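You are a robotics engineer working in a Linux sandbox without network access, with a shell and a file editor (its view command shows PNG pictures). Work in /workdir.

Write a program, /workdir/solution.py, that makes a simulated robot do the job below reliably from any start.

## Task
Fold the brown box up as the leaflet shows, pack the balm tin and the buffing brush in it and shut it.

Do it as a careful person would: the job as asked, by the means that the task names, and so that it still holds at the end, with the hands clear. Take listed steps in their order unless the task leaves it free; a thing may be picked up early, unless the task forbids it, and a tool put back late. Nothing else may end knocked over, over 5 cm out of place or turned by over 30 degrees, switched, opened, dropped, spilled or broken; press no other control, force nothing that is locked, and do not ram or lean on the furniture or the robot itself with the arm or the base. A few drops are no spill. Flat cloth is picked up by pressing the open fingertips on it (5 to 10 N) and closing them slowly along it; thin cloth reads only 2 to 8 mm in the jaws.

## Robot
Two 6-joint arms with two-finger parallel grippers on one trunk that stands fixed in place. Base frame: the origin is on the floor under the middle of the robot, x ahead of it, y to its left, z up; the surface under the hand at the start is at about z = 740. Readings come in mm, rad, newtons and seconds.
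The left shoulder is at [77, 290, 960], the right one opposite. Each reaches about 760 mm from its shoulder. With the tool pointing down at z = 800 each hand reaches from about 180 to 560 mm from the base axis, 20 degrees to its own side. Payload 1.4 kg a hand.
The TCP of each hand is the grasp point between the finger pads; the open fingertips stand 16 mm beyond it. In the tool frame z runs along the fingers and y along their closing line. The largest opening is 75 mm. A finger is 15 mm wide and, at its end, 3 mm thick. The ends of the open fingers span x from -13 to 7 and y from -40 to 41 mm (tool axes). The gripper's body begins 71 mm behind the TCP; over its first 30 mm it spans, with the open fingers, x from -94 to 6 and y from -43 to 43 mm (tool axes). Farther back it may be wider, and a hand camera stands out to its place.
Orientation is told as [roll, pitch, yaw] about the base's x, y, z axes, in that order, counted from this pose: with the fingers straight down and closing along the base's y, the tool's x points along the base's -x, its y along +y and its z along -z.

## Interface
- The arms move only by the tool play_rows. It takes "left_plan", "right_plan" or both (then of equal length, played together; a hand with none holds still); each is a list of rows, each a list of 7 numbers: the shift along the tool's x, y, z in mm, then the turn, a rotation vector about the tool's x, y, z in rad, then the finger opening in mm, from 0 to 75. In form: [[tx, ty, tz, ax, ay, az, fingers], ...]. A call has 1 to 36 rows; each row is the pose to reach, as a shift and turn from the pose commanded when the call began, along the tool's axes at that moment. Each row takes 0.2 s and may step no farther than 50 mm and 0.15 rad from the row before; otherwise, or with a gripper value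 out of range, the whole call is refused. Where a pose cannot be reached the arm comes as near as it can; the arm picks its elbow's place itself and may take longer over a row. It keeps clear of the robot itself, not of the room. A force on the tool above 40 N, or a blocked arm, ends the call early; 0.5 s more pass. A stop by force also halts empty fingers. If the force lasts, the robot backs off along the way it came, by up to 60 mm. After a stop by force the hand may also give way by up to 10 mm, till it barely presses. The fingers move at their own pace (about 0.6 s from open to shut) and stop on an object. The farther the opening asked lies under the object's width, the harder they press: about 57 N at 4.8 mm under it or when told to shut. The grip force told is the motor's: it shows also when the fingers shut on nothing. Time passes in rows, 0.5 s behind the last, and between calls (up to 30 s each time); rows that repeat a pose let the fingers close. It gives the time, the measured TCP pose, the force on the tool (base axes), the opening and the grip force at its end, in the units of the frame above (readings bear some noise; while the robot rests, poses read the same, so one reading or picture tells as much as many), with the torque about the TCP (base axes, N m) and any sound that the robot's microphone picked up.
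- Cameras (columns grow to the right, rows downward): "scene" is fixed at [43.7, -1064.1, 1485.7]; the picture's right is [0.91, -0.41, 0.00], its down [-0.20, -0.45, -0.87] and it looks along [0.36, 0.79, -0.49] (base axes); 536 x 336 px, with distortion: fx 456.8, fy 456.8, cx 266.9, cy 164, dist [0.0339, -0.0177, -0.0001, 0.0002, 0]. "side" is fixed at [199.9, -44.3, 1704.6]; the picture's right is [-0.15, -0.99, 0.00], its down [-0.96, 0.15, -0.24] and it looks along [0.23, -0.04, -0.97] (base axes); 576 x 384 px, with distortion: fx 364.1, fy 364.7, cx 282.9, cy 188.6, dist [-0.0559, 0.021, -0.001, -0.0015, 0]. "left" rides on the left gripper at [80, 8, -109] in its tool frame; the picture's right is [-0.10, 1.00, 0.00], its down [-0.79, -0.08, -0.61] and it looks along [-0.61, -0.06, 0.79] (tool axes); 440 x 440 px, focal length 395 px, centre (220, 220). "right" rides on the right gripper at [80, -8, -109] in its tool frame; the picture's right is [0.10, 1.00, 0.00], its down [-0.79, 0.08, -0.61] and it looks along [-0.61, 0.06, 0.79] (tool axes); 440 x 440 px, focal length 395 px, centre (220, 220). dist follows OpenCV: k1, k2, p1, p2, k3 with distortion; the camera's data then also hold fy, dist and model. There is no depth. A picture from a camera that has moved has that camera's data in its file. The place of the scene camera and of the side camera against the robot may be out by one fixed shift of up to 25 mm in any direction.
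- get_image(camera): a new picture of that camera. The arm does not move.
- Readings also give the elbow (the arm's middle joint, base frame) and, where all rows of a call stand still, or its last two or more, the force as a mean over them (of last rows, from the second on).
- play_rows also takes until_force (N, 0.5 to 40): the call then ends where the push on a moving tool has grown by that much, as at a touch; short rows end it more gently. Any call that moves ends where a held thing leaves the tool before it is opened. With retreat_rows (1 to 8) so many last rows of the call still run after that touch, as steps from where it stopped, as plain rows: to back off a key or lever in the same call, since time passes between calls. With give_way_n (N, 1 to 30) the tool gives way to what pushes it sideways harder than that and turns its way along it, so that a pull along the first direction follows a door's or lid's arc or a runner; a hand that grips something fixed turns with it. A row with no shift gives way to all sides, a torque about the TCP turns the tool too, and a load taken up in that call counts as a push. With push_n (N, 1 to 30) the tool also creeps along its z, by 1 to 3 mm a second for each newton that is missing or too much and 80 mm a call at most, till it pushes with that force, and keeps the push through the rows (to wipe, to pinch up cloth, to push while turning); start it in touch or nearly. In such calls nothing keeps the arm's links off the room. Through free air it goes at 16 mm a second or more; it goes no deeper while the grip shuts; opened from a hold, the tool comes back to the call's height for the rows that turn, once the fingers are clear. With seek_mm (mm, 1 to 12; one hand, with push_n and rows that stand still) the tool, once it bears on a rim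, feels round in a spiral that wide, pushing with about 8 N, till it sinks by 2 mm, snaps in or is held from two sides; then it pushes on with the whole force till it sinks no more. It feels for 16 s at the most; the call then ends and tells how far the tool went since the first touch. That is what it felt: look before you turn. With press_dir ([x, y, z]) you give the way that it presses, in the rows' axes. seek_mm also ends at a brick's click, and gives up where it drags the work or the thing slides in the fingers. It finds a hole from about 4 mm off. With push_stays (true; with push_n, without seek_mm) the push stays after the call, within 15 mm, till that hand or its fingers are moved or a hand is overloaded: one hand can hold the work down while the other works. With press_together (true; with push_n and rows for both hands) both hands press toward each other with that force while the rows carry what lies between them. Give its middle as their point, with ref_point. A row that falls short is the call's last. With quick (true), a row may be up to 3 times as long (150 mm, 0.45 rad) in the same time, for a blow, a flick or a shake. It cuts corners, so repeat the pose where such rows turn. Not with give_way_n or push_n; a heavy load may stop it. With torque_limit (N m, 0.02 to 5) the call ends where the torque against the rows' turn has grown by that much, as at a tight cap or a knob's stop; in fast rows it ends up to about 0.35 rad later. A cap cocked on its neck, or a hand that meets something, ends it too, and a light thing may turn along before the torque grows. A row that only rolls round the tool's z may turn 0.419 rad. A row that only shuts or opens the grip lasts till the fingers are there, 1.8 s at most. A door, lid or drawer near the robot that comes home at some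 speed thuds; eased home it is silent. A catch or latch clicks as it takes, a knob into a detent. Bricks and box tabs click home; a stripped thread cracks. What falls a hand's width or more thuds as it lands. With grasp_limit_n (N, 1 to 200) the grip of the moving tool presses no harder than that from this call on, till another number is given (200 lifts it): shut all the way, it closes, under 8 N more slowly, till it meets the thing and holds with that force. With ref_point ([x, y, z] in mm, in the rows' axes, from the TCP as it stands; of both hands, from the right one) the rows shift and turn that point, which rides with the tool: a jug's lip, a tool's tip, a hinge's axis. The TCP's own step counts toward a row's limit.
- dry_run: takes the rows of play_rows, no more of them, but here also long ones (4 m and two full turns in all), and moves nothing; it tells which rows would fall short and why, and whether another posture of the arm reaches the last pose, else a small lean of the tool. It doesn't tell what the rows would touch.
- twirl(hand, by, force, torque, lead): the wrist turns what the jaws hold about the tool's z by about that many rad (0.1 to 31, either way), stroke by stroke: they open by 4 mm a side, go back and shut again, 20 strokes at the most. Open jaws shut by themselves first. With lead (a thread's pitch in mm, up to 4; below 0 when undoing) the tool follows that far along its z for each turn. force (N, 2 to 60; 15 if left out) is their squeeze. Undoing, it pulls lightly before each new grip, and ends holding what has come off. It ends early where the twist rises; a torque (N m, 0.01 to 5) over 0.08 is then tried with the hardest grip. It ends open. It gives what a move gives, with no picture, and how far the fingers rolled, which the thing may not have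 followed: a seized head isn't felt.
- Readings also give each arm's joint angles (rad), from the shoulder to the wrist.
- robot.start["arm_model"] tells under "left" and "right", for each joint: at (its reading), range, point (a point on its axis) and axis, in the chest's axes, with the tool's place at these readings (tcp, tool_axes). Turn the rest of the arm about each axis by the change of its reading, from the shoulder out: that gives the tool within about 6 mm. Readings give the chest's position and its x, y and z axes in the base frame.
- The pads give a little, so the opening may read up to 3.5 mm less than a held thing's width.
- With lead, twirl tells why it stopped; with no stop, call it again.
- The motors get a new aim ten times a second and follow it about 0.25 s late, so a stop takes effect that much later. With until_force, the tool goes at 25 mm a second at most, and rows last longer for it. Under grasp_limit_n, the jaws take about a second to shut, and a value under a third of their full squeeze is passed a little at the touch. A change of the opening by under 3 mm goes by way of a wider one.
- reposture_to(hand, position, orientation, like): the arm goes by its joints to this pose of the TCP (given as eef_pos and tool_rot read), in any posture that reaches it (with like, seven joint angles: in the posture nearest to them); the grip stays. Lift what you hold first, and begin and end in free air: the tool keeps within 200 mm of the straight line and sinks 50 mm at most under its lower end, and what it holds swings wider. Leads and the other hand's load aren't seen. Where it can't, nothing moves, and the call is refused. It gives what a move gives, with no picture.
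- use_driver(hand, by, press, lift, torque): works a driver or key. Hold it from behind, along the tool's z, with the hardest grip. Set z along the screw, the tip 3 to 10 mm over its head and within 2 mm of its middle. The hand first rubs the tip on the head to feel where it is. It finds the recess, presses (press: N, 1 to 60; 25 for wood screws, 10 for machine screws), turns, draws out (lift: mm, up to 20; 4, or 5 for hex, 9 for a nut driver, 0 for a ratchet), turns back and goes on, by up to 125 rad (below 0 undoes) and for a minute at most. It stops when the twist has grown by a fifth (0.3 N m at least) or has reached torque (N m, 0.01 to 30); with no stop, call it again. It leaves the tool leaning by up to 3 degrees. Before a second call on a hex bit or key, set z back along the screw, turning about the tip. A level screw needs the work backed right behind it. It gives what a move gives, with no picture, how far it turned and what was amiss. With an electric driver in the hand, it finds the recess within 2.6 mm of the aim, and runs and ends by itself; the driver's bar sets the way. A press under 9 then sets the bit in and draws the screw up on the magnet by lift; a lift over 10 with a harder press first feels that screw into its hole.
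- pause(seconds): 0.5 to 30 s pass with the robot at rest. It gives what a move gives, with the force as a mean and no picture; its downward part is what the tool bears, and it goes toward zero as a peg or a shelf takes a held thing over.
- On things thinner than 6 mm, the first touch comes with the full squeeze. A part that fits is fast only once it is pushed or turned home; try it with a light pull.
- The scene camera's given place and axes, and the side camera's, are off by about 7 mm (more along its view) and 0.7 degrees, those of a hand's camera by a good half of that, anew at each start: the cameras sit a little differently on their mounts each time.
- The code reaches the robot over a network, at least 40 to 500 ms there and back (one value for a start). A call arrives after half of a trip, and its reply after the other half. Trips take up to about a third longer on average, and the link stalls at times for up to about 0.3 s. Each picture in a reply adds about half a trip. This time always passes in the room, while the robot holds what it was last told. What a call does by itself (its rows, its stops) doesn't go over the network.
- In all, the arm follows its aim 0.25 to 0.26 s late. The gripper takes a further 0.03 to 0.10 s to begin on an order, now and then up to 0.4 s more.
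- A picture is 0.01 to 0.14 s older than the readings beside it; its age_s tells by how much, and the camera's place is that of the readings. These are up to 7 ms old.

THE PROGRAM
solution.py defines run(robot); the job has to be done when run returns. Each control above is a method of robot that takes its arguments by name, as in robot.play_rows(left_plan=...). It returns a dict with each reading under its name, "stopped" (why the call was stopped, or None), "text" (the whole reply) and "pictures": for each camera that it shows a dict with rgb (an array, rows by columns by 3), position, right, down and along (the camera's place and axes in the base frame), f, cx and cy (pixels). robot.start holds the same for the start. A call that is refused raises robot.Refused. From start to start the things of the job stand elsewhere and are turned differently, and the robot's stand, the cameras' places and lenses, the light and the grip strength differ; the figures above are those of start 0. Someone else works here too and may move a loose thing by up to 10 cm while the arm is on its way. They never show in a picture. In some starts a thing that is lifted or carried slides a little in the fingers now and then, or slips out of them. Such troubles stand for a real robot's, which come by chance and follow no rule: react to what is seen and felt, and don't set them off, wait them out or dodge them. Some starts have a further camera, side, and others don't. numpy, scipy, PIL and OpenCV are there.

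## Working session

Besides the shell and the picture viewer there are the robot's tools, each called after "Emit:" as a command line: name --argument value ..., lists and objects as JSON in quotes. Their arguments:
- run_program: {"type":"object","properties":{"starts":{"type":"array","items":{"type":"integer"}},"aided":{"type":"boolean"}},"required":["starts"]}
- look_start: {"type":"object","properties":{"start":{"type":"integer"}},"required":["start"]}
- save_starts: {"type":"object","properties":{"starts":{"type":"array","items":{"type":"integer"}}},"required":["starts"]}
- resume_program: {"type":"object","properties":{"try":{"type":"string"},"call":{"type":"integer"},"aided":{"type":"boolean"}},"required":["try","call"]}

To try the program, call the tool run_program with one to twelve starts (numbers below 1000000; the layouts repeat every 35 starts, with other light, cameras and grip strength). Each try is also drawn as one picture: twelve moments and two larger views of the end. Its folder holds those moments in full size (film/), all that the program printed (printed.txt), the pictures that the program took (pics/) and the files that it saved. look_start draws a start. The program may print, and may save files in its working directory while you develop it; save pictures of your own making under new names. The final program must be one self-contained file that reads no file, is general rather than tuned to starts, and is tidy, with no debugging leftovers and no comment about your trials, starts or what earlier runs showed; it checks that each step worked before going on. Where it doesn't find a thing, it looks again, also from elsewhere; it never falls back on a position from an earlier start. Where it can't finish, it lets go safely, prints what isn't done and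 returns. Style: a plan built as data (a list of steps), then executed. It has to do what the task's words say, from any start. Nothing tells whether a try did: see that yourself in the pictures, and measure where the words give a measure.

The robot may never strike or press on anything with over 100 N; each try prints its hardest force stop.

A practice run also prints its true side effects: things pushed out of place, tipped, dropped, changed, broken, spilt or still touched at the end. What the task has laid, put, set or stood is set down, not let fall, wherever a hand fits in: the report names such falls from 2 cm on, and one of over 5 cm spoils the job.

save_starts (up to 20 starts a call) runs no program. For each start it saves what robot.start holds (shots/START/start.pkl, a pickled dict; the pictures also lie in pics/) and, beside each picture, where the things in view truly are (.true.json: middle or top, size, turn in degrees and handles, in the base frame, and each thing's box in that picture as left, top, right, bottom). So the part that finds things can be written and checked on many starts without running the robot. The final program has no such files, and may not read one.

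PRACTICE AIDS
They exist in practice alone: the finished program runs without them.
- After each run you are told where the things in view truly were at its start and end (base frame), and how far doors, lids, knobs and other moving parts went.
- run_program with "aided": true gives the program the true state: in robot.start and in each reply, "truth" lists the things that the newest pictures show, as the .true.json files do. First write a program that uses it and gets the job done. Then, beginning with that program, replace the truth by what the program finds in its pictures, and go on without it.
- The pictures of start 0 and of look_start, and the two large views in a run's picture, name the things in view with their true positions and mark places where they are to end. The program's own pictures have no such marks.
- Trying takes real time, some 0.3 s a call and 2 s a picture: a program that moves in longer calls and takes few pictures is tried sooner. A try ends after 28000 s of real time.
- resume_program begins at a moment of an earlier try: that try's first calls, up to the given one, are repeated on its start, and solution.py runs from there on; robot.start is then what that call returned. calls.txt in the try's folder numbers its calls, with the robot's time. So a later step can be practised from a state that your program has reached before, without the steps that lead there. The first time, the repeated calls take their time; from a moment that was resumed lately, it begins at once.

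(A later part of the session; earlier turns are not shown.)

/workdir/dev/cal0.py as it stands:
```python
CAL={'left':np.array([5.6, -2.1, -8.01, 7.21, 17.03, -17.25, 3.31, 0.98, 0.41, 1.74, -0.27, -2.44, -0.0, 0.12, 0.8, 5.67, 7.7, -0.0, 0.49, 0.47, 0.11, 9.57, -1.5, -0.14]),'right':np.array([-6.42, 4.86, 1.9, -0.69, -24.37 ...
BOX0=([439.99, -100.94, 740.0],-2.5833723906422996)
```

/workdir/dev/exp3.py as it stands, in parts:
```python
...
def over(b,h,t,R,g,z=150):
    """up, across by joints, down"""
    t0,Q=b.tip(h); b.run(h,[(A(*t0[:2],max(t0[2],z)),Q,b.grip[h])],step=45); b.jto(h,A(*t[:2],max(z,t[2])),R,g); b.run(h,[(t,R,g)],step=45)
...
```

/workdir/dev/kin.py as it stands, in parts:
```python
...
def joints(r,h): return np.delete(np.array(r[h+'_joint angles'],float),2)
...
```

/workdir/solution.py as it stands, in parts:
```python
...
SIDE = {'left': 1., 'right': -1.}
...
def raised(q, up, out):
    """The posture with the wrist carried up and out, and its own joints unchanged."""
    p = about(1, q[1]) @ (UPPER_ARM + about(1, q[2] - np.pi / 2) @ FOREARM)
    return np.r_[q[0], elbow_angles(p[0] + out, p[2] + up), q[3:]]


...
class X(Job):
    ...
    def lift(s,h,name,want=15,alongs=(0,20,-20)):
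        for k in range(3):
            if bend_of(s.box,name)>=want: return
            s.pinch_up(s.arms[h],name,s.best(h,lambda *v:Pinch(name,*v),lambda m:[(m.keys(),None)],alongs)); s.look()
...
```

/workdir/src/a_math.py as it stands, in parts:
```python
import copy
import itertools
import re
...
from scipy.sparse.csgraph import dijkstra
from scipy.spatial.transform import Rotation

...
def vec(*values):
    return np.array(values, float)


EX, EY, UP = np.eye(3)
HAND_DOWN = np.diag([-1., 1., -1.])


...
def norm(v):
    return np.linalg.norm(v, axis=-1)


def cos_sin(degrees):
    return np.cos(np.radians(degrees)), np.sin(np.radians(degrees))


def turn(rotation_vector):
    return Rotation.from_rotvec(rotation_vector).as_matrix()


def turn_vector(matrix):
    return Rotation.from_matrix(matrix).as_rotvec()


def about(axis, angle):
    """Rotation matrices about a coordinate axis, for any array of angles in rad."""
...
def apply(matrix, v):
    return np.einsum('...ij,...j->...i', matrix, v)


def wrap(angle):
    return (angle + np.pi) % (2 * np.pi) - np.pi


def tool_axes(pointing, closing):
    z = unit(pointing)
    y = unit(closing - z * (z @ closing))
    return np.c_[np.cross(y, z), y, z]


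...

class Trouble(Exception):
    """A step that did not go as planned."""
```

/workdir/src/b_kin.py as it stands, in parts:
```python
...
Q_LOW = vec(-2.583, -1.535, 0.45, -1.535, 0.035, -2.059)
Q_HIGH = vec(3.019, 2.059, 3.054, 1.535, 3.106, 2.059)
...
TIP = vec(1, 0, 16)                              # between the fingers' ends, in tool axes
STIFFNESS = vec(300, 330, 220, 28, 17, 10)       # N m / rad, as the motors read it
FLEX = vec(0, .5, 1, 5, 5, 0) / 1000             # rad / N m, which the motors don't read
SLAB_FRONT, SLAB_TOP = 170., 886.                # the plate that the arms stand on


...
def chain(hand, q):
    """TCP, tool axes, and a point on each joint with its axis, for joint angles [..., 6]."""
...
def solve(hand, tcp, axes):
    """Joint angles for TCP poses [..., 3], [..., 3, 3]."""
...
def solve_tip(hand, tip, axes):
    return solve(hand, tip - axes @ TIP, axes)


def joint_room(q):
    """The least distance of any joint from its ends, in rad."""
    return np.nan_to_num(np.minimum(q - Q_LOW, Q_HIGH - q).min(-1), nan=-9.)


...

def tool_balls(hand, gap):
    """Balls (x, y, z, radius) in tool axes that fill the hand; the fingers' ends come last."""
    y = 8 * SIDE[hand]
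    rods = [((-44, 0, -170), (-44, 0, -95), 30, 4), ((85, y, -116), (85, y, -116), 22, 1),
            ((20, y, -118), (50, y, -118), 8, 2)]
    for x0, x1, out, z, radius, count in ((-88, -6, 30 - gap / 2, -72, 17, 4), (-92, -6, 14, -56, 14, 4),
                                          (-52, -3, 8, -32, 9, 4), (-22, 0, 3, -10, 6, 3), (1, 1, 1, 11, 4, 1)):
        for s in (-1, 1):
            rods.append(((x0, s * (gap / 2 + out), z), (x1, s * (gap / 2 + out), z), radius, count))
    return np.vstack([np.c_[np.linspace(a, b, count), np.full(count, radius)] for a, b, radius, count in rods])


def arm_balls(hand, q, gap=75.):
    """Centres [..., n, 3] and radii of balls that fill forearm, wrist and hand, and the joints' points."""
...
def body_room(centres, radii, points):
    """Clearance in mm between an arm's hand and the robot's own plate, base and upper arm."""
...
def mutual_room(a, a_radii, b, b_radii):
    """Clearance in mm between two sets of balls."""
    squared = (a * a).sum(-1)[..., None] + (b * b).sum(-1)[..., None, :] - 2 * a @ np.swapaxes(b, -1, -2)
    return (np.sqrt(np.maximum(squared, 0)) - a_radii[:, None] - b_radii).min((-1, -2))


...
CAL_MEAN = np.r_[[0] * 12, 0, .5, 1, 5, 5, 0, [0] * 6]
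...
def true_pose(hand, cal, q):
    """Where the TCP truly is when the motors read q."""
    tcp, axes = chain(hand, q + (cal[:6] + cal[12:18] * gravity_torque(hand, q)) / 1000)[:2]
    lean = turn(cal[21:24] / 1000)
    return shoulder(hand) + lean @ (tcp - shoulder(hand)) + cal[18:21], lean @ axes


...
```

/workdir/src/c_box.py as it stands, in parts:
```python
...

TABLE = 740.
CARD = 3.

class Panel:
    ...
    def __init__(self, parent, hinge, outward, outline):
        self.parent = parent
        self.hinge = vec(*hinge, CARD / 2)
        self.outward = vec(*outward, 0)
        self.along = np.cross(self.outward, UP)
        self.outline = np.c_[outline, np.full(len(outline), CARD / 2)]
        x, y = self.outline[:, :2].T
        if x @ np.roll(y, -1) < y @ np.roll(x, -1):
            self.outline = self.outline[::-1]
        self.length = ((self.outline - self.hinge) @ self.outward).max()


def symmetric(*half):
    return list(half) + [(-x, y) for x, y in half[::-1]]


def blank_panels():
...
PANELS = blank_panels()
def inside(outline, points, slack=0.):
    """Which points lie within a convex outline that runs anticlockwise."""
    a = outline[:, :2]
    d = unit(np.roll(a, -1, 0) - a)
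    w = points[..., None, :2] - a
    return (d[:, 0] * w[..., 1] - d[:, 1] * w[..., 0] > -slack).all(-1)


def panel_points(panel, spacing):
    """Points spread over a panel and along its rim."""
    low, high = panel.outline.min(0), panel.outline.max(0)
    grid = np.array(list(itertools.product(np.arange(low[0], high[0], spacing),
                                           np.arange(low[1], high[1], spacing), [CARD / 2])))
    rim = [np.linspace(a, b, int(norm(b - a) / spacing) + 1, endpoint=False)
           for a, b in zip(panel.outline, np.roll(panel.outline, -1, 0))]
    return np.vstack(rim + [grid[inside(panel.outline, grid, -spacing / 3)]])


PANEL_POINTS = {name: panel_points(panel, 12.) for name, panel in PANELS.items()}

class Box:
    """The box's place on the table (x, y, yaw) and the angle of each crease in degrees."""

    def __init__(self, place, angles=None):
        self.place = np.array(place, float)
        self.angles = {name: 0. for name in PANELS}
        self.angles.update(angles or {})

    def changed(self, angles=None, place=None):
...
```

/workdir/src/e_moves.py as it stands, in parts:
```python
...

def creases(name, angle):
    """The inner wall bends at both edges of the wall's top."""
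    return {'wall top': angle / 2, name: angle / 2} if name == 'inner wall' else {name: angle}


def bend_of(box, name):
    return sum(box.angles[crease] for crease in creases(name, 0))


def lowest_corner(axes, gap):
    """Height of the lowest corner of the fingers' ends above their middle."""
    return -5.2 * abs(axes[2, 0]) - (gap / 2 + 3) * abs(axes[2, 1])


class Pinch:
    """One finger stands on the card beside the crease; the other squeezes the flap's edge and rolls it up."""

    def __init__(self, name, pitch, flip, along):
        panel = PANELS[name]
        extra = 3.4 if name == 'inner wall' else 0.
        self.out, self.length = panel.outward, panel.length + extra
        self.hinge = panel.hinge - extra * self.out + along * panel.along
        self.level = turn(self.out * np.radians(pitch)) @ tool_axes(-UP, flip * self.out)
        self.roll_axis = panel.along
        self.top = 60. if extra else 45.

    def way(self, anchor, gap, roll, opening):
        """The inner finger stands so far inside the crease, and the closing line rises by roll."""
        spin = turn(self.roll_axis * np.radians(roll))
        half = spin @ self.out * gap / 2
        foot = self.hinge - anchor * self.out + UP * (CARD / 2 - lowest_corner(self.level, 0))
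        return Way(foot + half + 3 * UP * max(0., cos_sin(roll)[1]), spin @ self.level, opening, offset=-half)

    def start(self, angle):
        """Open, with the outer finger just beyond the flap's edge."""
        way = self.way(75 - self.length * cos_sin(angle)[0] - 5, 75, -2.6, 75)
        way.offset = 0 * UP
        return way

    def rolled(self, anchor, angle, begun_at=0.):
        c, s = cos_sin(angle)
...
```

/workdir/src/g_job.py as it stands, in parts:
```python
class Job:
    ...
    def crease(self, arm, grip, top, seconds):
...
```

```bash
cd /workdir; python3 - <<'EOF'
import re
s=open('src/a_math.py').read()
s=s.replace("from scipy.spatial.transform","from scipy.spatial import cKDTree\nfrom scipy.spatial.transform")
s=s.replace('''class Trouble(Exception):''','''def grid(*axes):
    return np.stack(np.meshgrid(*axes, indexing='ij'), -1)


def on_places(places, points):
    """Points [..., 3] of a thing, for each of its places [n, (x, y, yaw)] on the table: [n, ..., 3]."""
    places = places.reshape((-1,) + (1,) * (points.ndim - 1) + (3,))
    return apply(about(2, places[..., 2]), points) + places * vec(1, 1, 0) + TABLE * UP


class Trouble(Exception):''')
s=s.replace("HAND_DOWN = np.diag([-1., 1., -1.])","HAND_DOWN = np.diag([-1., 1., -1.])\nTABLE = 740.")
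open('src/a_math.py','w').write(s)
s=open('src/c_box.py').read()
s=s.replace("TABLE = 740.\n","")
s=s.replace('''    grid = np.array(list(itertools.product(np.arange(low[0], high[0], spacing),
                                           np.arange(low[1], high[1], spacing), [CARD / 2])))
''','''    spread = grid(np.arange(low[0], high[0], spacing), np.arange(low[1], high[1], spacing), [CARD / 2]).reshape(-1, 3)
''').replace("[grid[inside(panel.outline, grid, -spacing / 3)]]","[spread[inside(panel.outline, spread, -spacing / 3)]]")
i=s.index('class Box:')
s=s[:i]+'''def creases(name, angle):
    """The inner wall bends at both edges of the wall's top."""
    return {'wall top': angle / 2, name: angle / 2} if name == 'inner wall' else {name: angle}


def hangs_on(name, parents):
    return name is not None and (name in parents or hangs_on(PANELS[name].parent, parents))


class Placed:
    """Something that stands on the table at a place (x, y, yaw)."""

    place = None

    @property
    def origin(self):
        return vec(*self.place[:2], TABLE)

    @property
    def axes(self):
        return about(2, self.place[2])

    def to_world(self, points):
        return points @ self.axes.T + self.origin

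    def to_own(self, points):
        return (points - self.origin) @ self.axes

    def at(self, place):
        moved = copy.copy(self)
        moved.place = np.array(place, float)
        return moved


class Box(Placed):
    """The box's place and the angle of each crease in degrees."""

    def __init__(self, place, angles=None):
        self.place = np.array(place, float)
        self.angles = {name: 0. for name in PANELS}
        self.angles.update(angles or {})

    def bent(self, angles):
        return Box(self.place, {**self.angles, **angles})

    def bend(self, name):
        return sum(self.angles[crease] for crease in creases(name, 0))

    def folds(self):
        """For each panel the rotation and shift that take it from the flat blank to where it is now."""
        folds = {None: (np.eye(3), np.zeros(3))}
        for name, panel in PANELS.items():
            rotation, shift = folds[panel.parent]
            own = panel.turned(self.angles[name])
            folds[name] = rotation @ own, shift + rotation @ (panel.hinge - own @ panel.hinge)
        return folds

    def point(self, name, flat):
        rotation, shift = self.folds()[name]
        return np.asarray(flat, float) @ rotation.T + shift

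    def cloud(self, without=()):
        """Points all over the card in the box's axes, less the named panels and what hangs on them."""
        folds = self.folds()
        return np.vstack([points @ folds[name][0].T + folds[name][1]
                          for name, points in PANEL_POINTS.items() if not hangs_on(name, without)])


class Item(Placed):
    """A thing to pack: a block, or a disc if it is as wide as long."""

    def __init__(self, name, size):
        self.name, self.size = name, vec(*size)
        self.round = size[0] == size[1]
        self.packed = False

    def outline(self, count=24):
        c, s = cos_sin(np.arange(count) * 360 / count)
        power = 1 if self.round else .25
        return np.c_[np.sign(c) * abs(c) ** power, np.sign(s) * abs(s) ** power, 0 * c] * self.size / 2

    def cloud(self):
        rim = self.outline()
        return np.vstack([rim * shrink + height * self.size[2] * UP
                          for shrink, height in ((1, 0), (1, .5), (1, 1), (.5, 1))])
'''
s=s.replace('''        self.length = ((self.outline - self.hinge) @ self.outward).max()
''','''        self.length = ((self.outline - self.hinge) @ self.outward).max()

    def turned(self, angle):
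        c, s = cos_sin(angle)
        out = self.outward
        return np.outer(self.along, self.along) + np.outer(c * out + s * UP, out) + np.outer(c * UP - s * out, UP)
''')
open('src/c_box.py','w').write(s)
EOF
cat > src/d_arm.py <<'EOF'
# ---------------------------------------------------------------- moving the arms


class Way:
    """A waypoint of the fingers' ends: place, tool axes, opening, and the force they are to exert at an offset."""

    def __init__(self, tip, axes, gap, force=0 * UP, offset=0 * UP):
        self.tip, self.axes, self.gap, self.force, self.offset = tip, axes, gap, force, offset

    def moved(self, shift=0 * UP, gap=None, force=0 * UP):
        return Way(self.tip + shift, self.axes, self.gap if gap is None else gap, force, self.offset)

    def back(self, distance, gap=None):
        return self.moved(-distance * self.axes[:, 2], gap)

    def on(self, thing):
        """From a thing's axes into the world's."""
        axes = thing.axes
        return Way(thing.to_world(self.tip), axes @ self.axes, self.gap, axes @ self.force, axes @ self.offset)

    def seen_from(self, thing):
        return Way(thing.to_own(self.tip), thing.axes.T @ self.axes, self.gap)

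    def balls(self, hand):
        balls = tool_balls(hand, self.gap)
        return self.tip + (balls[:, :3] - TIP) @ self.axes.T, balls[:, 3]


def subdivided(start, rows, step):
    """Rows of (TCP, axes, opening), with more put in so that none is longer than step mm."""
    tcp, axes = start
    fine = []
    for goal, goal_axes, gap in rows:
        spin = turn_vector(goal_axes @ axes.T)
        count = int(max(norm(goal - tcp) / step, norm(spin) / .14)) + 1
        fine += [(tcp + (goal - tcp) * t, turn(spin * t) @ axes, gap) for t in np.arange(1, count + 1) / count]
        tcp, axes = goal, goal_axes
    return fine


class Arm:
    def __init__(self, link, name):
        self.link, self.name = link, name
        self.cal = CAL_MEAN.copy()
        self.aim = self.reading()
        self.aim_gap = min(self.gap, 75.)

    def read(self, what):
        return np.array(self.link.reply[f'{self.name}_{what}'], float)

    def reading(self):
        return self.read('eef_pos'), Rotation.from_euler('xyz', self.read('tool_rot')).as_matrix() @ HAND_DOWN

    @property
    def gap(self):
        return float(self.read('finger_gap'))

    @property
    def force(self):
        return self.read('contact_force')

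    @property
    def q(self):
        return solve(self.name, *self.reading())

    def now(self):
        tcp, axes = true_pose(self.name, self.cal, self.q)
        return Way(tcp + axes @ TIP, axes, self.aim_gap)

    def posture(self, way):
        """The joint angles to ask for, so that the fingers truly get to the waypoint and exert its force."""
        goal = way.tip - way.axes @ TIP
        tcp, axes = goal, way.axes
        for _ in range(3):
            q = solve(self.name, tcp, axes)
            if joint_room(q) < -.08:
                raise Trouble(f'a place is out of the {self.name} arm\'s reach')
            true_tcp, true_axes = true_pose(self.name, self.cal, q)
            tcp, axes = tcp + goal - true_tcp, way.axes @ true_axes.T @ axes
        _, _, points, joint_axes = chain(self.name, q)
        torque = (joint_axes * np.cross(way.tip + way.offset - points, way.force)).sum(1) / 1000
        return np.clip(q + torque * (1 / STIFFNESS + FLEX), Q_LOW + .002, Q_HIGH - .002)

    def play(self, rows, carrying=False, **options):
        """Runs rows of (TCP, axes, opening). Card that slips from between the fingers ends them only when carrying."""
        slips = 0
        while rows:
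            rows = subdivided(self.aim, rows, 46.)
            part = rows[:36]
            tcp, axes = self.aim
            plan = [[*(axes.T @ (p - tcp)), *turn_vector(axes.T @ r), gap] for p, r, gap in part]
            reply = self.link.call('play_rows', **{self.name + '_plan': np.array(plan, float).tolist()}, **options)
            self.aim, self.aim_gap = part[-1][:2], part[-1][2]
            slipped = re.search(r'row (\d+).*held thing left', reply['stopped'] or '')
            if reply['stopped'] or 'short by' in reply['text']:
                self.aim, self.aim_gap = self.reading(), min(self.gap, 75.)
                slips += 1
                if carrying or not slipped or slips > 15:
                    raise Trouble(f'the {self.name} arm stopped: {reply["stopped"] or "out of reach"}')
            rows = rows[int(slipped[1]) - 1 if slipped else 36:]

    def follow(self, ways, step=30., **options):
        """Goes straight from waypoint to waypoint, by at most step mm a row."""
        rows = [(*chain(self.name, self.posture(way))[:2], way.gap) for way in ways]
        self.play(subdivided(self.aim, rows, step), **options)

    def swing(self, postures, gap, **options):
        """Goes from posture to posture by the joints."""
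        rows = []
        for a, b in zip(postures, postures[1:]):
            for count in range(1, 200):
                tcp, axes = chain(self.name, np.linspace(a, b, count + 1))[:2]
                spin = turn_vector(axes[1:] @ np.swapaxes(axes[:-1], 1, 2))
                if norm(np.diff(tcp, axis=0)).max() < 42 and norm(spin).max() < .135:
                    break
            rows += [(p, r, gap) for p, r in zip(tcp[1:], axes[1:])]
        self.play(rows, **options)

    def grip(self, gap, rows=3, **options):
        self.play([(*self.aim, gap)] * rows, **options)

    def settle(self):
        """In free air: counts further moves from where the hand has got to."""
        self.aim = self.reading()

    def downward(self, force):
        """The options of a call that keeps pressing down."""
        return dict(push_n=force, press_dir=(self.aim[1].T @ -UP).tolist())

    def land(self, way, force):
        """Sets the fingers down from just above, and presses."""
        self.follow([way.moved(14 * UP), way.moved(5 * UP)], step=10)
        self.settle()
        self.follow([way.moved(UP), way.moved(force=-UP * 7), way.moved(force=-UP * force / 2)])
        self.grip(way.gap, 8, **self.downward(force))

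    def rise(self, height, gap=None, **options):
        """Takes the hand straight up from whatever it bears on."""
        self.settle()
        way = self.now()
        self.follow([way.moved(12 * UP, gap), way.moved(height * UP, gap)], step=12, **options)
        self.settle()


class Link:
    """The robot, its latest reply, and the number of clicks heard."""

    def __init__(self, robot):
        self.robot, self.reply = robot, robot.start
        self.clicks = 0

    def call(self, control, **arguments):
        try:
            self.reply = getattr(self.robot, control)(**arguments)
        except self.robot.Refused as refusal:
            raise Trouble(f'{control} was refused: {refusal}') from None
        self.clicks += sum(line.count('click') for line in self.reply['text'].splitlines() if 'heard' in line)
        return self.reply

    def wait(self, seconds):
        self.call('pause', seconds=seconds)

    def picture(self, camera):
        return self.robot.get_image(camera=camera)['pictures'][camera]


EOF
cat > src/f_room.py <<'EOF'
# ---------------------------------------------------------------- the room

CELL = 10.
CELLS = grid(np.arange(0, 1100, CELL), np.arange(-1000, 900, CELL))
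LOW_THINGS, TALL_THINGS = 45., 330.


def distance_map(mask):
    """Distance in mm from the marked cells; below zero within them."""
    if not mask.any():
        return np.full(mask.shape, 1000.)
    return np.where(mask, .5 - ndimage.distance_transform_edt(mask), ndimage.distance_transform_edt(~mask) - .5) * CELL


def look_up(table, points):
    index = np.moveaxis((points[..., :2] - CELLS[0, 0]) / CELL, -1, 0)
    return ndimage.map_coordinates(table, index, order=1, mode='nearest')


class Room:
    """Where the table's top is, and what stands on it."""

    def __init__(self, top, low, tall):
        self.top, self.low, self.tall = top, low, tall
        self.from_top, self.from_low, self.from_tall = map(distance_map, (top, low, tall))

    def with_items(self, items):
        low = self.low.copy()
        for item in items:
            own = item.to_own(np.dstack([CELLS, 0 * CELLS[..., 0]]))
            low |= inside(item.outline(), own, CELL / 2)
        return Room(self.top, low, self.tall)

    def on_top(self, points):
        """How far within the table's edges."""
        return -look_up(self.from_top, points)

    def clearance(self, centres, radii):
        height = centres[..., 2] - TABLE
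        rooms = [np.hypot(np.maximum(look_up(distances, centres), 0), np.maximum(height - top, 0))
                 for distances, top in ((self.from_low, LOW_THINGS), (self.from_tall, TALL_THINGS))]
        return (np.minimum(*rooms) - radii).min(-1)

    def fit(self, box, places):
        """By how many mm the box at these places keeps on the table and off other things."""
        cloud = box.cloud()
        cloud = cloud[np.argsort(-cloud[:, 2])]
        cloud = cloud[np.unique(np.round(cloud[:, :2] / 24), axis=0, return_index=True)[1]]
        fit = self.on_top(on_places(places, grid([-65, 65], [-45, 45, 95], [0.]))).min((1, 2, 3))
        near = fit > -40
        points = on_places(places[near], cloud)
        front = np.where(cloud[:, 2] > 15, SLAB_FRONT + 12, 115.)
        fit[near] = np.minimum.reduce([fit[near], look_up(self.from_low, points).min(-1) - 24,
                                       look_up(self.from_tall, points).min(-1) - 34, (points[..., 0] - front).min(-1)])
        return fit


EOF
cat > src/g_plan.py <<'EOF'
# ---------------------------------------------------------------- choosing hands, postures and the box's place

ENOUGH, AMPLE = .2, .9      # scores: 0 is at some limit, 1 is well clear of all


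def other_hand(hand):
    return 'left' if hand == 'right' else 'right'


class Move:
    """One way for a hand to do its part: key waypoints, the points that need table under them, and details."""

    def __init__(self, how, keys, cost=0., feet=((0, 0),), limit=1.):
        self.how, self.keys, self.cost, self.limit = how, keys, cost, limit
        self.feet = np.array([vec(*foot[:2], 0) for foot in feet])


def clear_moves(hand, moves, cloud, margin=2.):
    """The moves whose hand keeps off the table and off the points, the fingers' ends aside."""
    tree = cKDTree(np.vstack([cloud[cloud[:, 2] > 2 * CARD], -999 * UP]))
    kept = []
    for move in moves:
        centres, radii = (np.array(part) for part in zip(*(key.balls(hand) for key in move.keys)))
        if ((centres[..., 2] - radii)[:, :-2].min() > margin
                and (tree.query(centres, distance_upper_bound=60)[0] - radii).min() > margin):
            kept.append(move)
    return kept


class Moves:
    """A hand's moves for one purpose, rated together for many places of the thing they belong to."""

    def __init__(self, hand, moves):
        self.hand, self.moves = hand, moves
        self.tips = np.array([[key.tip for key in move.keys] for move in moves])
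        self.axes = np.array([[key.axes for key in move.keys] for move in moves])
        self.feet = np.array([move.feet for move in moves])
        self.costs, self.limits = np.array([(move.cost, move.limit) for move in moves]).T
        self.gap = max(key.gap for key in moves[0].keys)

    def balls(self):
        balls = tool_balls(self.hand, self.gap)
        return self.tips[:, :, None] + (balls[:, :3] - TIP) @ np.swapaxes(self.axes, -1, -2), balls[:, 3]

    def rate(self, room, places):
        """Scores [place, move] and postures [place, move, key, 6]."""
        q = solve_tip(self.hand, on_places(places, self.tips), about(2, places[:, 2, None, None]) @ self.axes)
        scores = np.minimum.reduce([(joint_room(q).min(-1) - .01) / .24,
                                    room.on_top(on_places(places, self.feet)).min(-1) / 25,
                                    np.broadcast_to(self.limits, q.shape[:2])])
        reached = scores > 0
        if reached.any():
            centres, radii, points = arm_balls(self.hand, q[reached], self.gap)
            wrist = (centres[..., :ARM_BALLS, 2] - radii[:ARM_BALLS]).min(-1) - TABLE - 20
            clearance = np.minimum.reduce([body_room(centres, radii, points) + 6, wrist,
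                                           room.clearance(centres, radii) - 2])
            scores[reached] = np.minimum(scores[reached], clearance.min(-1) / 25)
        return scores, q


class Choice:
    def __init__(self, score, value, hand=None, move=None, aids=()):
        self.score, self.value, self.hand, self.move, self.aids = score, value, hand, move, aids


class Team:
    """The moves of the working hand and, for each duty of the other, its moves and the keys during which it lasts."""

    def __init__(self, hand, moves, duties=()):
        self.usable = bool(moves) and all(aids for aids, _ in duties)
        if not self.usable:
            return
        self.work = Moves(hand, moves)
        self.duties = []
        centres, radii = self.work.balls()
        for aids, during in duties:
            aid = Moves(other_hand(hand), aids)
            aid_centres, aid_radii = aid.balls()
            apart = [mutual_room(aid_centres[:, 0], aid_radii, own.reshape(-1, 3), np.tile(radii, len(own)))
                     for own in centres[:, during]]
            self.duties.append((aid, during, self.apart_score(np.array(apart))))

    @staticmethod
    def apart_score(clearance):
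        return np.minimum((clearance - 4) / 24, 1)

    def choices(self, room, places, tries):
        """The best choice for each place."""
        scores, q = self.work.rate(room, places)
        best = [Choice(-1., -1.)] * len(places)
        hopeful = np.flatnonzero(scores.max(1) > 0)
        if not len(hopeful):
            return best
        rated = [aid.rate(room, places[hopeful]) for aid, _, _ in self.duties]
        for row, place in enumerate(hopeful):
            pairs = [np.minimum(apart, aid_scores[row]) for (_, _, apart), (aid_scores, _) in zip(self.duties, rated)]
            values = np.minimum.reduce([scores[place]] + [pair.max(1) for pair in pairs]) - self.work.costs
            for move in np.argsort(-values)[:tries]:
                if values[move] <= max(best[place].value, -.3):
                    break
                score, cost, aids = scores[place, move], self.work.costs[move], []
                for (aid, during, _), pair, (_, aid_q) in zip(self.duties, pairs, rated):
                    few = np.argsort(aid.costs - pair[move])[:3 * tries]
                    own = arm_balls(self.work.hand, q[place, move, during], self.work.gap)
                    others = arm_balls(aid.hand, aid_q[row, few, :1], aid.gap)
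                    apart = np.nan_to_num(mutual_room(*own[:2], *others[:2]).min(1), nan=-99)
                    both = np.minimum(pair[move, few], self.apart_score(apart))
                    pick = np.argmax(both - aid.costs[few])
                    score, cost = min(score, both[pick]), cost + aid.costs[few[pick]]
                    aids.append(aid.moves[few[pick]])
                if score > 0 and score - cost > best[place].value:
                    best[place] = Choice(score, score - cost, self.work.hand, self.work.moves[move], aids)
        return best


def best_choices(teams, room, places, tries=2):
    options = [[Choice(-1., -1.)] * len(places)] + [team.choices(room, places, tries) for team in teams if team.usable]
    return [max(choices, key=lambda choice: choice.value) for choices in zip(*options)]


class Routes:
    """The cheapest ways to slide the box, grip by grip, from where it is to all places of a lattice."""

    STRIDE, TURNS, REGRIP = 25., 36, 500.

    def __init__(self, room, box, handles):
        self.room, self.box = room, box
        x, y, yaw = box.place
        xs, ys = x + self.STRIDE * np.arange(-20, 21), y + self.STRIDE * np.arange(-36, 37)
        xs, ys = xs[(xs > min(200, x - 1)) & (xs < max(700, x + 1))], ys[abs(ys) < max(500, abs(y) + 1)]
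        lattice = grid(xs, ys, yaw + 2 * np.pi * np.arange(self.TURNS) / self.TURNS)
        places = lattice.reshape(-1, 3)
        fit = np.concatenate([room.fit(box, part) for part in np.array_split(places, 20)])
        start = np.argmin(norm(places - box.place))
        self.least_fit = min(fit[start] - 3, 0)
        free = fit >= self.least_fit
        self.places, self.fit = places[free], fit[free]
        index = np.where(free, np.cumsum(free) - 1, -1)
        self.start, count = index[start], len(self.places)
        index = index.reshape(lattice.shape[:3])
        pairs = [(index[1:], index[:-1]), (index[:, 1:], index[:, :-1]), (index, np.roll(index, 1, 2))]
        a, b = (np.concatenate([pair[k].ravel() for pair in pairs]) for k in (0, 1))
        a, b = a[(a >= 0) & (b >= 0)], b[(a >= 0) & (b >= 0)]
        length = self.STRIDE * (1 + np.maximum(15 - self.fit[b], 0) / 8)
        self.layers, edges = [None], [(a[:0], a[:0], length[:0])]
        for hand, move, can_take in handles:
            scores = Moves(hand, [move]).rate(room, self.places)[0][:, 0]
            layer = count * len(self.layers)
            self.layers.append((hand, move))
            both = (scores[a] > ENOUGH) & (scores[b] > ENOUGH)
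            edges.append((layer + a[both], layer + b[both], (length * (2 - scores[b]))[both]))
            spots = np.flatnonzero(scores > .5)
            spots = np.r_[spots[spots != self.start], [self.start] * int(can_take)].astype(int)
            edges.append((spots, layer + spots, np.full(len(spots), self.REGRIP * (.5 + move.cost))))
        tails, heads, weights = (np.concatenate(part) for part in zip(*edges))
        graph = csr_matrix((weights, (tails, heads)), (count * len(self.layers),) * 2)
        costs, self.previous = dijkstra(graph, False, self.start, return_predecessors=True)
        self.costs = costs[:count]

    def first_leg(self, goal):
        """The hand, the move and the places of the first grip on the way to the goal."""
        nodes = [goal]
        while nodes[0] != self.start:
            nodes.insert(0, self.previous[nodes[0]])
        layers, spots = np.divmod(nodes[1:], len(self.places))
        hand, move = self.layers[layers[0]]
        places = self.places[spots[:np.argmax(layers == 0)]]
        places[:, 2] = self.box.place[2] + np.unwrap(places[:, 2] - self.box.place[2])
        return hand, move, self.straightened(Moves(hand, [move]), places)

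    def straightened(self, moves, places):
        for last in range(len(places) - 1, 0, -1):
            line = np.linspace(places[0], places[last], 2 * last + 1)
            if last == 1 or (self.room.fit(self.box, line).min() >= min(self.room.fit(self.box, places).min(), 10)
                             and moves.rate(self.room, line)[0].min() > 2 * ENOUGH):
                return np.vstack([line[:-1], self.straightened(moves, places[last:])])
        return places


EOF
python3 - <<'EOF'
s=open('/workdir/src/b_kin.py').read()
s=s.replace("SLAB_FRONT, SLAB_TOP = 170., 886.                # the plate that the arms stand on","SLAB_FRONT, SLAB_TOP = 170., 886.                # the plate that the arms stand on\nARM_BALLS = 10                                   # how many of an arm's balls lie before the hand's")
s=s.replace("def tool_balls(hand, gap):","@functools.lru_cache(maxsize=None)\ndef tool_balls(hand, gap):")
open('/workdir/src/b_kin.py','w').write(s)
s=open('/workdir/src/a_math.py').read()
s=s.replace("import itertools","import functools\nimport itertools")
open('/workdir/src/a_math.py','w').write(s)
EOF
cat dev/e36.py | head -12
```

```text
def main(j,L,R):
    j.box=j.true_box(False)[0]; R.aim_gap=0
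    R.grip(20); w=inbox(j,R.now()); j.follow(R,[w.moved(55*EX)],step=10); R.grip(0); j.look(); j.note('moved',R,*NF)
    L.follow([L.now().moved(15*UP),L.now().moved(70*UP)]); j.look(); L.settle()
    j.follow(R,[inbox(j,R.now()).moved(vec(-50,80,0),0)],step=10)
    j.look()
    o=[]; j.rival=True
    for x in(-45,-55):
      for tilt,lean in leanings((15,30,40)):
        for roll in range(0,360,15):
            axes=lean@about(2,np.radians(roll))@HAND_DOWN; w=Way(vec(x,-66,48-lowest_corner(axes,0)),axes,0.)
            o.append((min(.1,j.score('left',[w,w.moved(25*UP)]))-.1*abs(axes[0,0])-tilt*1e-3,x,tilt,roll,w))
```

```bash
cd /workdir; cat > src/e_moves.py <<'EOF'
# ---------------------------------------------------------------- how the fingers meet the card

PITCHES = (0, 12, -12, 25, -25, 38, -38)
FLIPS = (1, -1)
LOWEST_GRIP = 33.       # degrees: a flatter hand would meet the table


def rest_after(angle):
    """Where a crease springs back to, once it has been held at this angle for some seconds."""
    return .63 * angle - 5


def lowest_corner(axes, gap):
    """Height of the lowest corner of the fingers' ends above their middle."""
    return -5.2 * abs(axes[2, 0]) - (gap / 2 + 3) * abs(axes[2, 1])


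def leaning(degrees, azimuth):
    """The rotation that leans an upright hand so far."""
    return turn(about(2, np.radians(azimuth)) @ EY * np.radians(degrees))


def across_box(pitch, flip, tilt=0.):
    """Fingers that close along the box's y, pitched along the creases and tilted to point towards the lid."""
    return about(0, np.radians(tilt)) @ about(1, np.radians(pitch)) @ tool_axes(-UP, flip * EY)


class Pinch:
    """One finger stands on the card beside the crease; the other squeezes the panel's edge and rolls it up."""

    def __init__(self, name, pitch, flip, along):
        panel = PANELS[name]
        extra = 3.4 if name == 'inner wall' else 0.
        self.out, self.length = panel.outward, panel.length + extra
        self.hinge = panel.hinge - extra * self.out + along * panel.along
        self.level = turn(self.out * np.radians(pitch)) @ tool_axes(-UP, flip * self.out)
        self.roll_axis = panel.along
        self.top = 60. if extra else 45.

    def way(self, anchor, gap, roll, opening):
        """The inner finger stands so far inside the crease, and the closing line rises by roll."""
        spin = turn(self.roll_axis * np.radians(roll))
        half = spin @ self.out * gap / 2
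        foot = self.hinge - anchor * self.out + UP * (CARD / 2 - lowest_corner(self.level, 0))
        return Way(foot + half + 3 * UP * max(0., cos_sin(roll)[1]), spin @ self.level, opening, offset=-half)

    def start(self, angle):
        """Open, with the outer finger just beyond the panel's edge."""
        way = self.way(75 - self.length * cos_sin(angle)[0] - 5, 75, -2.6, 75)
        way.offset = 0 * UP
        return way

    def rolled(self, anchor, angle, begun_at=0.):
        c, s = cos_sin(angle)
        out, up = self.length * c + 1.5 * s + anchor, self.length * s - 1.5 * c - 1.5
        depth = max(0., self.length * cos_sin(begun_at)[1] - 2)
        gap = np.sqrt(max(out ** 2 + up ** 2 - depth ** 2, 1.))
        return self.way(anchor, gap, np.degrees(np.arctan2(up, out) - np.arctan2(depth, gap)), 0)


class Grip:
    """The fingers take a panel by its free edge."""

    DEPTH = 14.

    def __init__(self, name, pitch, flip, along=0.):
        panel = PANELS[name]
        self.name, self.hinge_axis, self.edge = name, panel.along, panel.outward
        self.spot = panel.hinge + (panel.length - self.DEPTH) * panel.outward + along * panel.along
        self.level = about(2, np.radians(pitch)) @ tool_axes(-panel.outward, flip * UP)

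    def way(self, box, angle=None, gap=0., off=0.):
        """On the panel, or so far off its edge, with the panel as it is or at the angle."""
        box = box if angle is None else box.bent(creases(self.name, angle))
        rotation, shift = box.folds()[self.name]
        return Way(rotation @ (self.spot + off * self.edge) + shift, rotation @ self.level, gap)

    def lowest(self, box):
        return max(LOWEST_GRIP, box.bend(self.name))

    def open_ways(self, box):
        """Before the edge and astride the panel; on a low one, steeper than the card."""
        way = self.way(box, gap=26.)
        spin = turn(self.hinge_axis * np.radians(self.lowest(box) - box.bend(self.name)))
        way.axes = spin @ way.axes
        way.tip[2] = max(way.tip[2], 2.5 - lowest_corner(way.axes, way.gap))
        outward = spin @ box.folds()[self.name][0] @ self.edge
        return [way.moved(38 * outward), way.moved(24 * outward), way]


class EarGrip(Grip):
    """The fingers come down on an ear's upper edge."""

    def __init__(self, name, pitch, flip):
        super().__init__(name, 0, flip)
        panel = PANELS[name]
        self.edge = PANELS[panel.parent].outward
        self.spot = panel.hinge + 32 * panel.outward + 4 * self.edge
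        self.level = about(2, np.radians(pitch)) @ tool_axes(-self.edge, flip * UP)

    def lowest(self, box):
        return box.bend(self.name)


def pressing_ways(spots, height, tilts=(0, 25, 42)):
    """Shut fingers that stand on the spots, leaning and rolled every way; each with its lean in degrees."""
    for tilt in tilts:
        for azimuth, roll in itertools.product(range(0, 360, 45) if tilt else [0], range(0, 360, 90)):
            axes = leaning(tilt, azimuth) @ about(2, np.radians(roll)) @ HAND_DOWN
            for x, y in spots:
                yield Way(vec(x, y, height - lowest_corner(axes, 0)), axes, 0.), tilt


def roll_over_ways(box, pitch, flip, along):
    """One finger scoops the front up and drives the inner wall over; then both squeeze the double wall."""
    top, inner = box.angles['wall top'], box.angles['inner wall']
    ways = []
    for front, first, second, reach, tilt, gap, forward, down in (
            (0, top, inner, 56, 45, 0, 0, 0), (0, top, inner, 34, 45, 0, 0, 0), (10, 11, 20, 30, 45, 0, 0, 0),
            (25, 15, 25, 26, 40, 0, 0, 0), (45, 16, 26, 22, 30, 0, 1, 0), (65, 17, 27, 17, 20, 0, 2, 0),
            (86, 17, 27, 15, 10, 30, 2, 0), (86, 30, 33, 14, 5, 30, 1, 7), (85, 50, 38, 14, 5, 30, 0, 11),
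            (85, 70, 42, 14, 5, 28, -1, 12), (86, 90, 45, 14, 5, 26, -1, 12), (87, 90, 50, 22, 0, 30, 0, 4),
            (88, 90, 58, 30, 0, 30, 0, 2)):
        touch = box.bent({'front wall': front, 'wall top': first, 'inner wall': second}).point(
            'inner wall', (along, PANELS['inner wall'].hinge[1] - reach, 0))
        axes = across_box(pitch, flip, tilt)
        tip = touch - (gap / 2 + 2) * flip * axes[:, 1] - UP * lowest_corner(axes, 0)
        if front == 0:
            tip[2] = 2.5 - lowest_corner(axes, 0)
        ways.append(Way(tip, axes, gap, vec(0, forward, -down)))
    return ways + [Way(vec(along, y, z), across_box(pitch, flip), gap) for y, z, gap in (
        (-64, 18, 22), (-66, 19, 17), (-67, 20, 13), (-68, 20, 10), (-68, 18, 9))]


def push_on(box, name, along, reach, axes, force, off=3.):
    """Shut fingers against the outside of a panel, so far from its crease."""
    outside = -box.folds()[name][0][:, 2]
    touch = box.point(name, (along, PANELS[name].hinge[1] + reach, 0))
    return Way(touch + off * outside, axes, 0., -force * outside)


def flap_pressing_ways(box, pitch, flip, tilt):
    """A finger lays the flap over onto the lid."""
    axes, now = across_box(pitch, flip, -tilt), box.angles['flap']
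    return [push_on(box.bent({'flap': angle}), 'flap', 0, reach, axes, force, off) for angle, reach, force, off in (
        (now, 26, 0, 14), (now, 26, 3, 3), (max(now, 105), 25, 5, 3), (120, 24, 7, 3), (135, 23, 7, 3),
        (150, 22, 7, 3), (165, 20, 7, 3), (176, 18, 17, 3))]


def shutting_ways(box, pitch, flip, along, tilt):
    """A finger lifts the lid, stands the back wall up, and then lays the lid over."""
    axes = across_box(pitch, flip, -tilt)
    back, lid = box.angles['back wall'], box.angles['lid']
    ways = [push_on(box, 'lid', along, reach, axes, 0, 14) for reach in (158, 112)]
    for way in ways:
        way.tip[2] = max(ways[1].tip[2], 4 - lowest_corner(axes, 0))
    for back_to, lid_to, reach, force in (
            (45, 15, 112, 1), (58, 25, 92, 1), (68, 30, 68, 2), (76, 32, 50, 3), (91, 34, 46, 5), (91, 48, 52, 5),
            (91, 60, 62, 4), (91, 70, 72, 3), (91, 77, 80, 3), (91, 84, 86, 3), (91, 90, 90, 4)):
        bent = box.bent({'back wall': max(back_to, back), 'lid': max(lid_to, lid)})
        ways.append(push_on(bent, 'lid', along, reach, axes, force))
    return ways


EOF
rm -f src/g_job.py; cat > src/i_job.py <<'EOF'
# ---------------------------------------------------------------- the robot at work

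HOLD_FORCE = 24.


class Job:
    def __init__(self, robot):
        self.link = Link(robot)
        self.arms = {name: Arm(self.link, name) for name in SIDE}
        self.items = {'brush': Item('brush', (104, 36, 29)), 'tin': Item('tin', (53, 53, 25))}
        self.bench = self.box = None
        self.parked, self.busy = set(), set()
        self.dice = np.random.default_rng(0)

    def other(self, arm):
        return self.arms[other_hand(arm.name)]

    def room(self, without=None):
        return self.bench.with_items([item for item in self.items.values()
                                      if item.place is not None and not item.packed and item is not without])

    def cloud(self, box=None, without=()):
        """Points on the card and on what is packed, in the box's axes."""
        return np.vstack([(box or self.box).cloud(without)] + [
            self.box.to_own(item.to_world(item.cloud())) + CARD * UP for item in self.items.values() if item.packed])

    # ------------------------------------------------------------ through free air

    def travel(self, arm, way, load=None, **options):
        """Takes a hand to a waypoint, over whatever lies between. A load is given as points in tool axes."""
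        start, goal = arm.q, arm.posture(way)
        gap = round(max(way.gap, arm.gap))
        room, other = self.room(), self.other(arm)
        card = cKDTree(self.box.to_world(self.cloud()) if self.box else [0 * UP])
        rival = arm_balls(other.name, other.q, round(other.gap))[:2]

        def clearances(q):
            centres, radii, points = arm_balls(arm.name, q, gap)
            body, tips = body_room(centres, radii, points), centres[:, -1]
            if load is not None:
                tcp, axes = chain(arm.name, q)[:2]
                centres = np.concatenate([centres, tcp[:, None] + load @ np.swapaxes(axes, 1, 2)], 1)
                radii = np.r_[radii, np.full(len(load), 3.)]
            things = np.minimum(np.minimum(card.query(centres)[0] - 2, centres[..., 2] - TABLE) - radii,
                                room.clearance(centres, radii)[:, None]).min(1)
            return np.c_[things, body, mutual_room(centres, radii, *rival)], tips

        ends, end_tips = clearances(np.array([start, goal]))
        lifts = sorted(itertools.product((0, 30, 60, 100, 150, 210), (0, 50, 100, -50, -100)),
                       key=lambda lift: lift[0] + 1.5 * abs(lift[1]))
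        for up, out in lifts if ends[1, 2] > 0 else ():
            high = [raised(start, up, out), raised(goal, up, out)]
            for vias in (high[:1], high[1:], high) if up or out else ([],):
                postures = [start, *vias, goal]
                if vias and joint_room(np.array(vias)).min() < 0:
                    continue
                found, tips = clearances(np.vstack([np.linspace(a, b, int(np.abs(b - a).max() / .05) + 2)
                                                    for a, b in zip(postures, postures[1:])]))
                away = norm(tips[:, None] - end_tips)[..., None]
                if (found >= np.minimum((ends - 3 + away * vec(.2, 0, .06)).min(1), vec(22, 0, 14))).all():
                    self.parked.discard(arm.name)
                    arm.swing(postures, way.gap, **options)
                    arm.settle()
                    return
        if other.name in self.busy | self.parked:
            raise Trouble(f'there is no free way for the {arm.name} hand')
        self.park(other, keep=arm)
        self.travel(arm, way, load, **options)

    def park(self, arm, keep=None):
        if arm.name not in self.parked:
            busy = set(self.busy)
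            self.busy |= {keep.name} if keep else set()
            try:
                self.travel(arm, Way(vec(265, 470 * SIDE[arm.name], 950), HAND_DOWN, 75.))
            finally:
                self.busy = busy
            self.parked.add(arm.name)

    def free_hands(self):
        """Lets go of everything and lifts both hands clear."""
        for arm in self.arms.values():
            try:
                if arm.now().tip[2] < TABLE + 120:
                    arm.grip(min(75., arm.gap + 25), grasp_limit_n=200)
                    arm.rise(70)
            except Trouble as trouble:
                print(f'While letting go, {trouble}.')
        self.busy.clear()

    # ------------------------------------------------------------ at the box

    def follow(self, arm, ways, step=30., **options):
        arm.follow([way.on(self.box) for way in ways], step, **options)

    def approach(self, arm, way):
        """Goes to a waypoint just before the box, and sees from there that the box is where it was."""
        self.travel(arm, way.on(self.box))
        self.glance(arm)

    def hold_down(self, arm, way):
        self.busy.add(other_hand(arm.name))
        self.travel(arm, way.moved(50 * UP).on(self.box))
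        self.busy.add(arm.name)
        arm.land(way.on(self.box), HOLD_FORCE)

    def close_in(self, arm, grip):
        """From before a panel's edge, grips it."""
        _, near, astride = grip.open_ways(self.box)
        self.follow(arm, [near], step=8)
        arm.settle()
        self.follow(arm, [astride], step=6)
        arm.grip(0)
        if not .9 < arm.gap < 5:
            raise Trouble(f'the fingers missed the {grip.name}')

    def bend(self, arm, grip, angle):
        now = grip.lowest(self.box)
        self.follow(arm, [grip.way(self.box, a) for a in np.linspace(now, angle, int(abs(angle - now) / 6) + 2)])
        self.box = self.box.bent(creases(grip.name, angle))

    def let_go(self, arm, grip):
        arm.grip(30)
        self.follow(arm, [grip.way(self.box, gap=30., off=40)], step=12)
        arm.settle()

    def set_box(self, box):
        """The box has moved, and what is packed with it."""
        for item in self.items.values():
            if item.packed:
                spot = box.to_world(self.box.to_own(item.origin))
                item.place = vec(*spot[:2], item.place[2] + box.place[2] - self.box.place[2])
        self.box = box

    # ------------------------------------------------------------ bringing the box within reach

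    def handles(self, room):
        """The grips by which the box can be slid, and whether each can be taken where the box is."""
        for name, hand in itertools.product(('right side', 'left side'), SIDE):
            if self.box.bend(name) < LIFTED:
                continue
            upright = self.box if self.box.bend(name) > 70 else self.box.bent({name: 90})
            grips = [Grip(name, pitch, flip) for pitch in (0, 22, -22, 42, -42) for flip in FLIPS]
            moves = [Move(grip, grip.open_ways(upright)[::2], abs(grip.level[:, 2] @ grip.hinge_axis) * .3)
                     for grip in grips]
            for move in clear_moves(hand, moves, self.cloud(without=[name])):
                taking = Moves(hand, [Move(None, move.how.open_ways(self.box) + move.keys)])
                yield hand, move, taking.rate(room, self.box.place[None])[0].max() > ENOUGH

    def destination(self, routes, room, chains):
        """Of the places that the box can be slid to, a near one that suits a next step, and those after it."""
        spots = np.flatnonzero(np.isfinite(routes.costs) & (routes.fit > min(8, routes.fit.max() - 10)))
        spots = self.dice.permutation(spots[spots != routes.start])[:2400]
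        spots = spots[np.argsort(routes.costs[spots])]
        steps = [step for chain in chains for step in chain]
        teams = {step: step.teams(self) for step in steps}
        merits = np.full(len(spots), -np.inf)
        for first in (chain[0] for chain in chains):
            for part in np.array_split(np.arange(len(spots)), len(spots) // 150 + 1):
                choices = best_choices(teams[first], room, routes.places[spots[part]])
                merits[part] = [choice.value if choice.score > 1.5 * ENOUGH else -np.inf for choice in choices]
                if (merits > .75).sum() > 60:
                    break
            if np.isfinite(merits).any():
                break
        else:
            raise Trouble(f'there is no place on the table from which to {steps[0].title}')
        merits -= routes.costs[spots] / 4000
        few = np.argsort(-merits)[:80]
        for step in steps:
            if step is not first:
                merits[few] += [.4 * max(choice.value, 0)
                                for choice in best_choices(teams[step], room, routes.places[spots[few]])]
        return spots[few[np.argmax(merits[few])]]

    def slide(self, chains):
        """Slides the box, with one grip, towards a place that suits the steps."""
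        room = self.room()
        routes = Routes(room, self.box, self.handles(room))
        hand, move, places = routes.first_leg(self.destination(routes, room, chains))
        arm, grip = self.arms[hand], move.how
        self.park(self.other(arm))
        self.approach(arm, grip.open_ways(self.box)[0])
        self.close_in(arm, grip)
        if self.box.bend(grip.name) <= 70:
            self.bend(arm, grip, 90)
        way = grip.way(self.box).moved(1.5 * UP)
        places[0] = self.box.place
        arm.follow([way.on(self.box.at(place)) for place in places], step=16, carrying=True)
        self.set_box(self.box.at(places[-1]))
        self.let_go(arm, grip)

    # ------------------------------------------------------------ working through the plan

    def complete(self, chains):
        """Does the chains of steps, each in its own order, and looks after every step."""
        tries = collections.Counter()
        while True:
            pending = [steps for steps in ([step for step in chain if not step.done(self)] for chain in chains)
                       if steps]
            if not pending:
                return
            options = [(best_choices(chain[0].teams(self), self.room(), self.box.place[None], 8)[0], chain[0])
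                       for chain in pending]
            choice, step = max(options, key=lambda option: option[0].value)
            here = choice.score > ENOUGH and (choice.value > step.picky or tries['slide'] > 1)
            tries[step if here else 'slide'] += 1
            if tries[step] > 5 or tries['slide'] > 8:
                raise Trouble(f'it did not manage to {step.title}')
            try:
                if here:
                    tries['slide'] = 0
                    arm = self.arms[choice.hand]
                    self.park(self.other(arm))
                    step.run(self, arm, choice.move.how, *(aid.how for aid in choice.aids))
                    self.busy.clear()
                else:
                    self.slide(pending)
            except Trouble as trouble:
                print(f'While about to {step.title}: {trouble}.')
                self.free_hands()
            self.look(step.watched if here else ())


EOF
cat > src/j_steps.py <<'EOF'
# ---------------------------------------------------------------- the steps

LIFTED = 14.        # degrees: from here on a finger fits under a panel
SETTING_TIME = 8.   # seconds that a crease needs to take its set
BASE_SPOTS = ((0, 0), (50, 35), (-50, 35), (50, -30), (-50, -30), (0, 45))
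LID_SPOTS = ((0, 180), (55, 220), (-55, 220))


def holding_moves(job, hand, spots, boxes):
    """Moves that hold the card down on one of the spots, clear of the box in all these shapes."""
    moves = [Move(way, [way], tilt * .003, [way.tip]) for way, tilt in pressing_ways(spots, CARD)]
    return clear_moves(hand, moves, np.vstack([job.cloud(box) for box in boxes]), 4.)


class Step:
    """A step tells whether it is done, lists the ways in which the hands can do it, and runs one of them."""

    title, watched = '', ()
    picky = .1      # a choice must be worth this much, or the box is moved first

    def teams(self, job):
        return [Team(hand, *self.moves(job, hand)) for hand in SIDE]


class Lift(Step):
    picky = -1.

    def __init__(self, name):
        self.name, self.title, self.watched = name, f'lift the {name} off the table', (name,)

    def done(self, job):
        return job.box.bend(self.name) >= LIFTED

    def moves(self, job, hand):
        moves = []
        for pitch, flip, along in itertools.product(PITCHES, FLIPS, (0, 20, -20)):
            pinch = Pinch(self.name, pitch, flip, along)
            start, end = pinch.start(0), pinch.rolled(25, pinch.top)
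            keys = [start.moved(35 * UP), start, end.moved(gap=60), end.moved(40 * UP, 75)]
            moves.append(Move(pinch, keys, abs(pitch) * .008 + abs(along) * .002,
                              [start.tip + side * 38 * pinch.out for side in (-1, 1)]))
        return clear_moves(hand, moves, job.cloud(without=[self.name]), 0.),

    def run(self, job, arm, pinch):
        begun_at = max(job.box.bend(self.name), 0.)
        start = pinch.start(begun_at)
        job.approach(arm, start.moved(35 * UP))
        arm.land(start.on(job.box), HOLD_FORCE)
        arm.grip(0, 2, grasp_limit_n=13, **arm.downward(HOLD_FORCE))
        c, s = cos_sin(begun_at)
        anchor = arm.gap - pinch.length * c - 1.5 * s
        slack = start.tip - pinch.way(anchor, arm.gap, -2.6, 0).tip
        job.follow(arm, [pinch.rolled(anchor, angle, begun_at).moved(slack, force=-10 * UP - 2 * pinch.out)
                         for angle in np.arange(begun_at + 2.5, pinch.top + 1, 2.5)], **arm.downward(HOLD_FORCE))
        job.link.wait(3)
        arm.settle()
        clear = arm.now().moved(10 * UP + 4 * job.box.axes @ pinch.out, 75.)
        arm.follow([clear] * 2, grasp_limit_n=200)
        arm.rise(35)
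        job.box = job.box.bent(creases(self.name, 22))


class Fold(Step):
    """Bends a panel well past upright, so that it springs back to about upright."""

    def __init__(self, name, top, least):
        self.name, self.top, self.least = name, top, least
        self.title, self.watched = f'fold the {name}', (name,)

    def done(self, job):
        return job.box.bend(self.name) >= self.least

    def keys(self, box, grip):
        return (grip.open_ways(box)[::2] + [grip.way(box, a) for a in np.linspace(grip.lowest(box), self.top, 4)[1:]]
                + [grip.way(box, rest_after(self.top), 30., 40)])

    def moves(self, job, hand):
        panel = PANELS[self.name]
        moves = []
        for pitch, flip, along in itertools.product(PITCHES, FLIPS, (0, 18, -18)):
            grip = Grip(self.name, pitch, flip, along)
            moves.append(Move(grip, self.keys(job.box, grip), abs(pitch) * .006 + abs(along) * .004,
                              [panel.hinge, panel.hinge - 80 * panel.outward]))
        return clear_moves(hand, moves, job.cloud(without=[self.name])),

    def run(self, job, arm, grip, holding=None):
        if holding:
            job.travel(arm, grip.open_ways(job.box)[0].on(job.box))
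            job.hold_down(job.other(arm), holding)
        job.approach(arm, grip.open_ways(job.box)[0])
        job.close_in(arm, grip)
        job.bend(arm, grip, self.top)
        job.link.wait(SETTING_TIME)
        job.bend(arm, grip, rest_after(self.top))
        job.let_go(arm, grip)
        if holding:
            job.other(arm).rise(60)


class FoldEar(Fold):
    def moves(self, job, hand):
        moves = []
        for pitch, flip in itertools.product((0, 14, -14), FLIPS):
            grip = EarGrip(self.name, pitch, flip)
            moves.append(Move(grip, self.keys(job.box, grip), abs(pitch) * .015))
        spots = BASE_SPOTS + LID_SPOTS + ((0, 95), (45, -100), (-45, -100))
        return moves, [(holding_moves(job, other_hand(hand), spots, [job.box]), slice(None))]


class RollOver(Step):
    title = 'roll the front wall over till its tabs click'
    watched = ('front wall', 'wall top', 'inner wall')
    LATCHED = {'front wall': 89, 'wall top': 81, 'inner wall': 98}
    picky = .3

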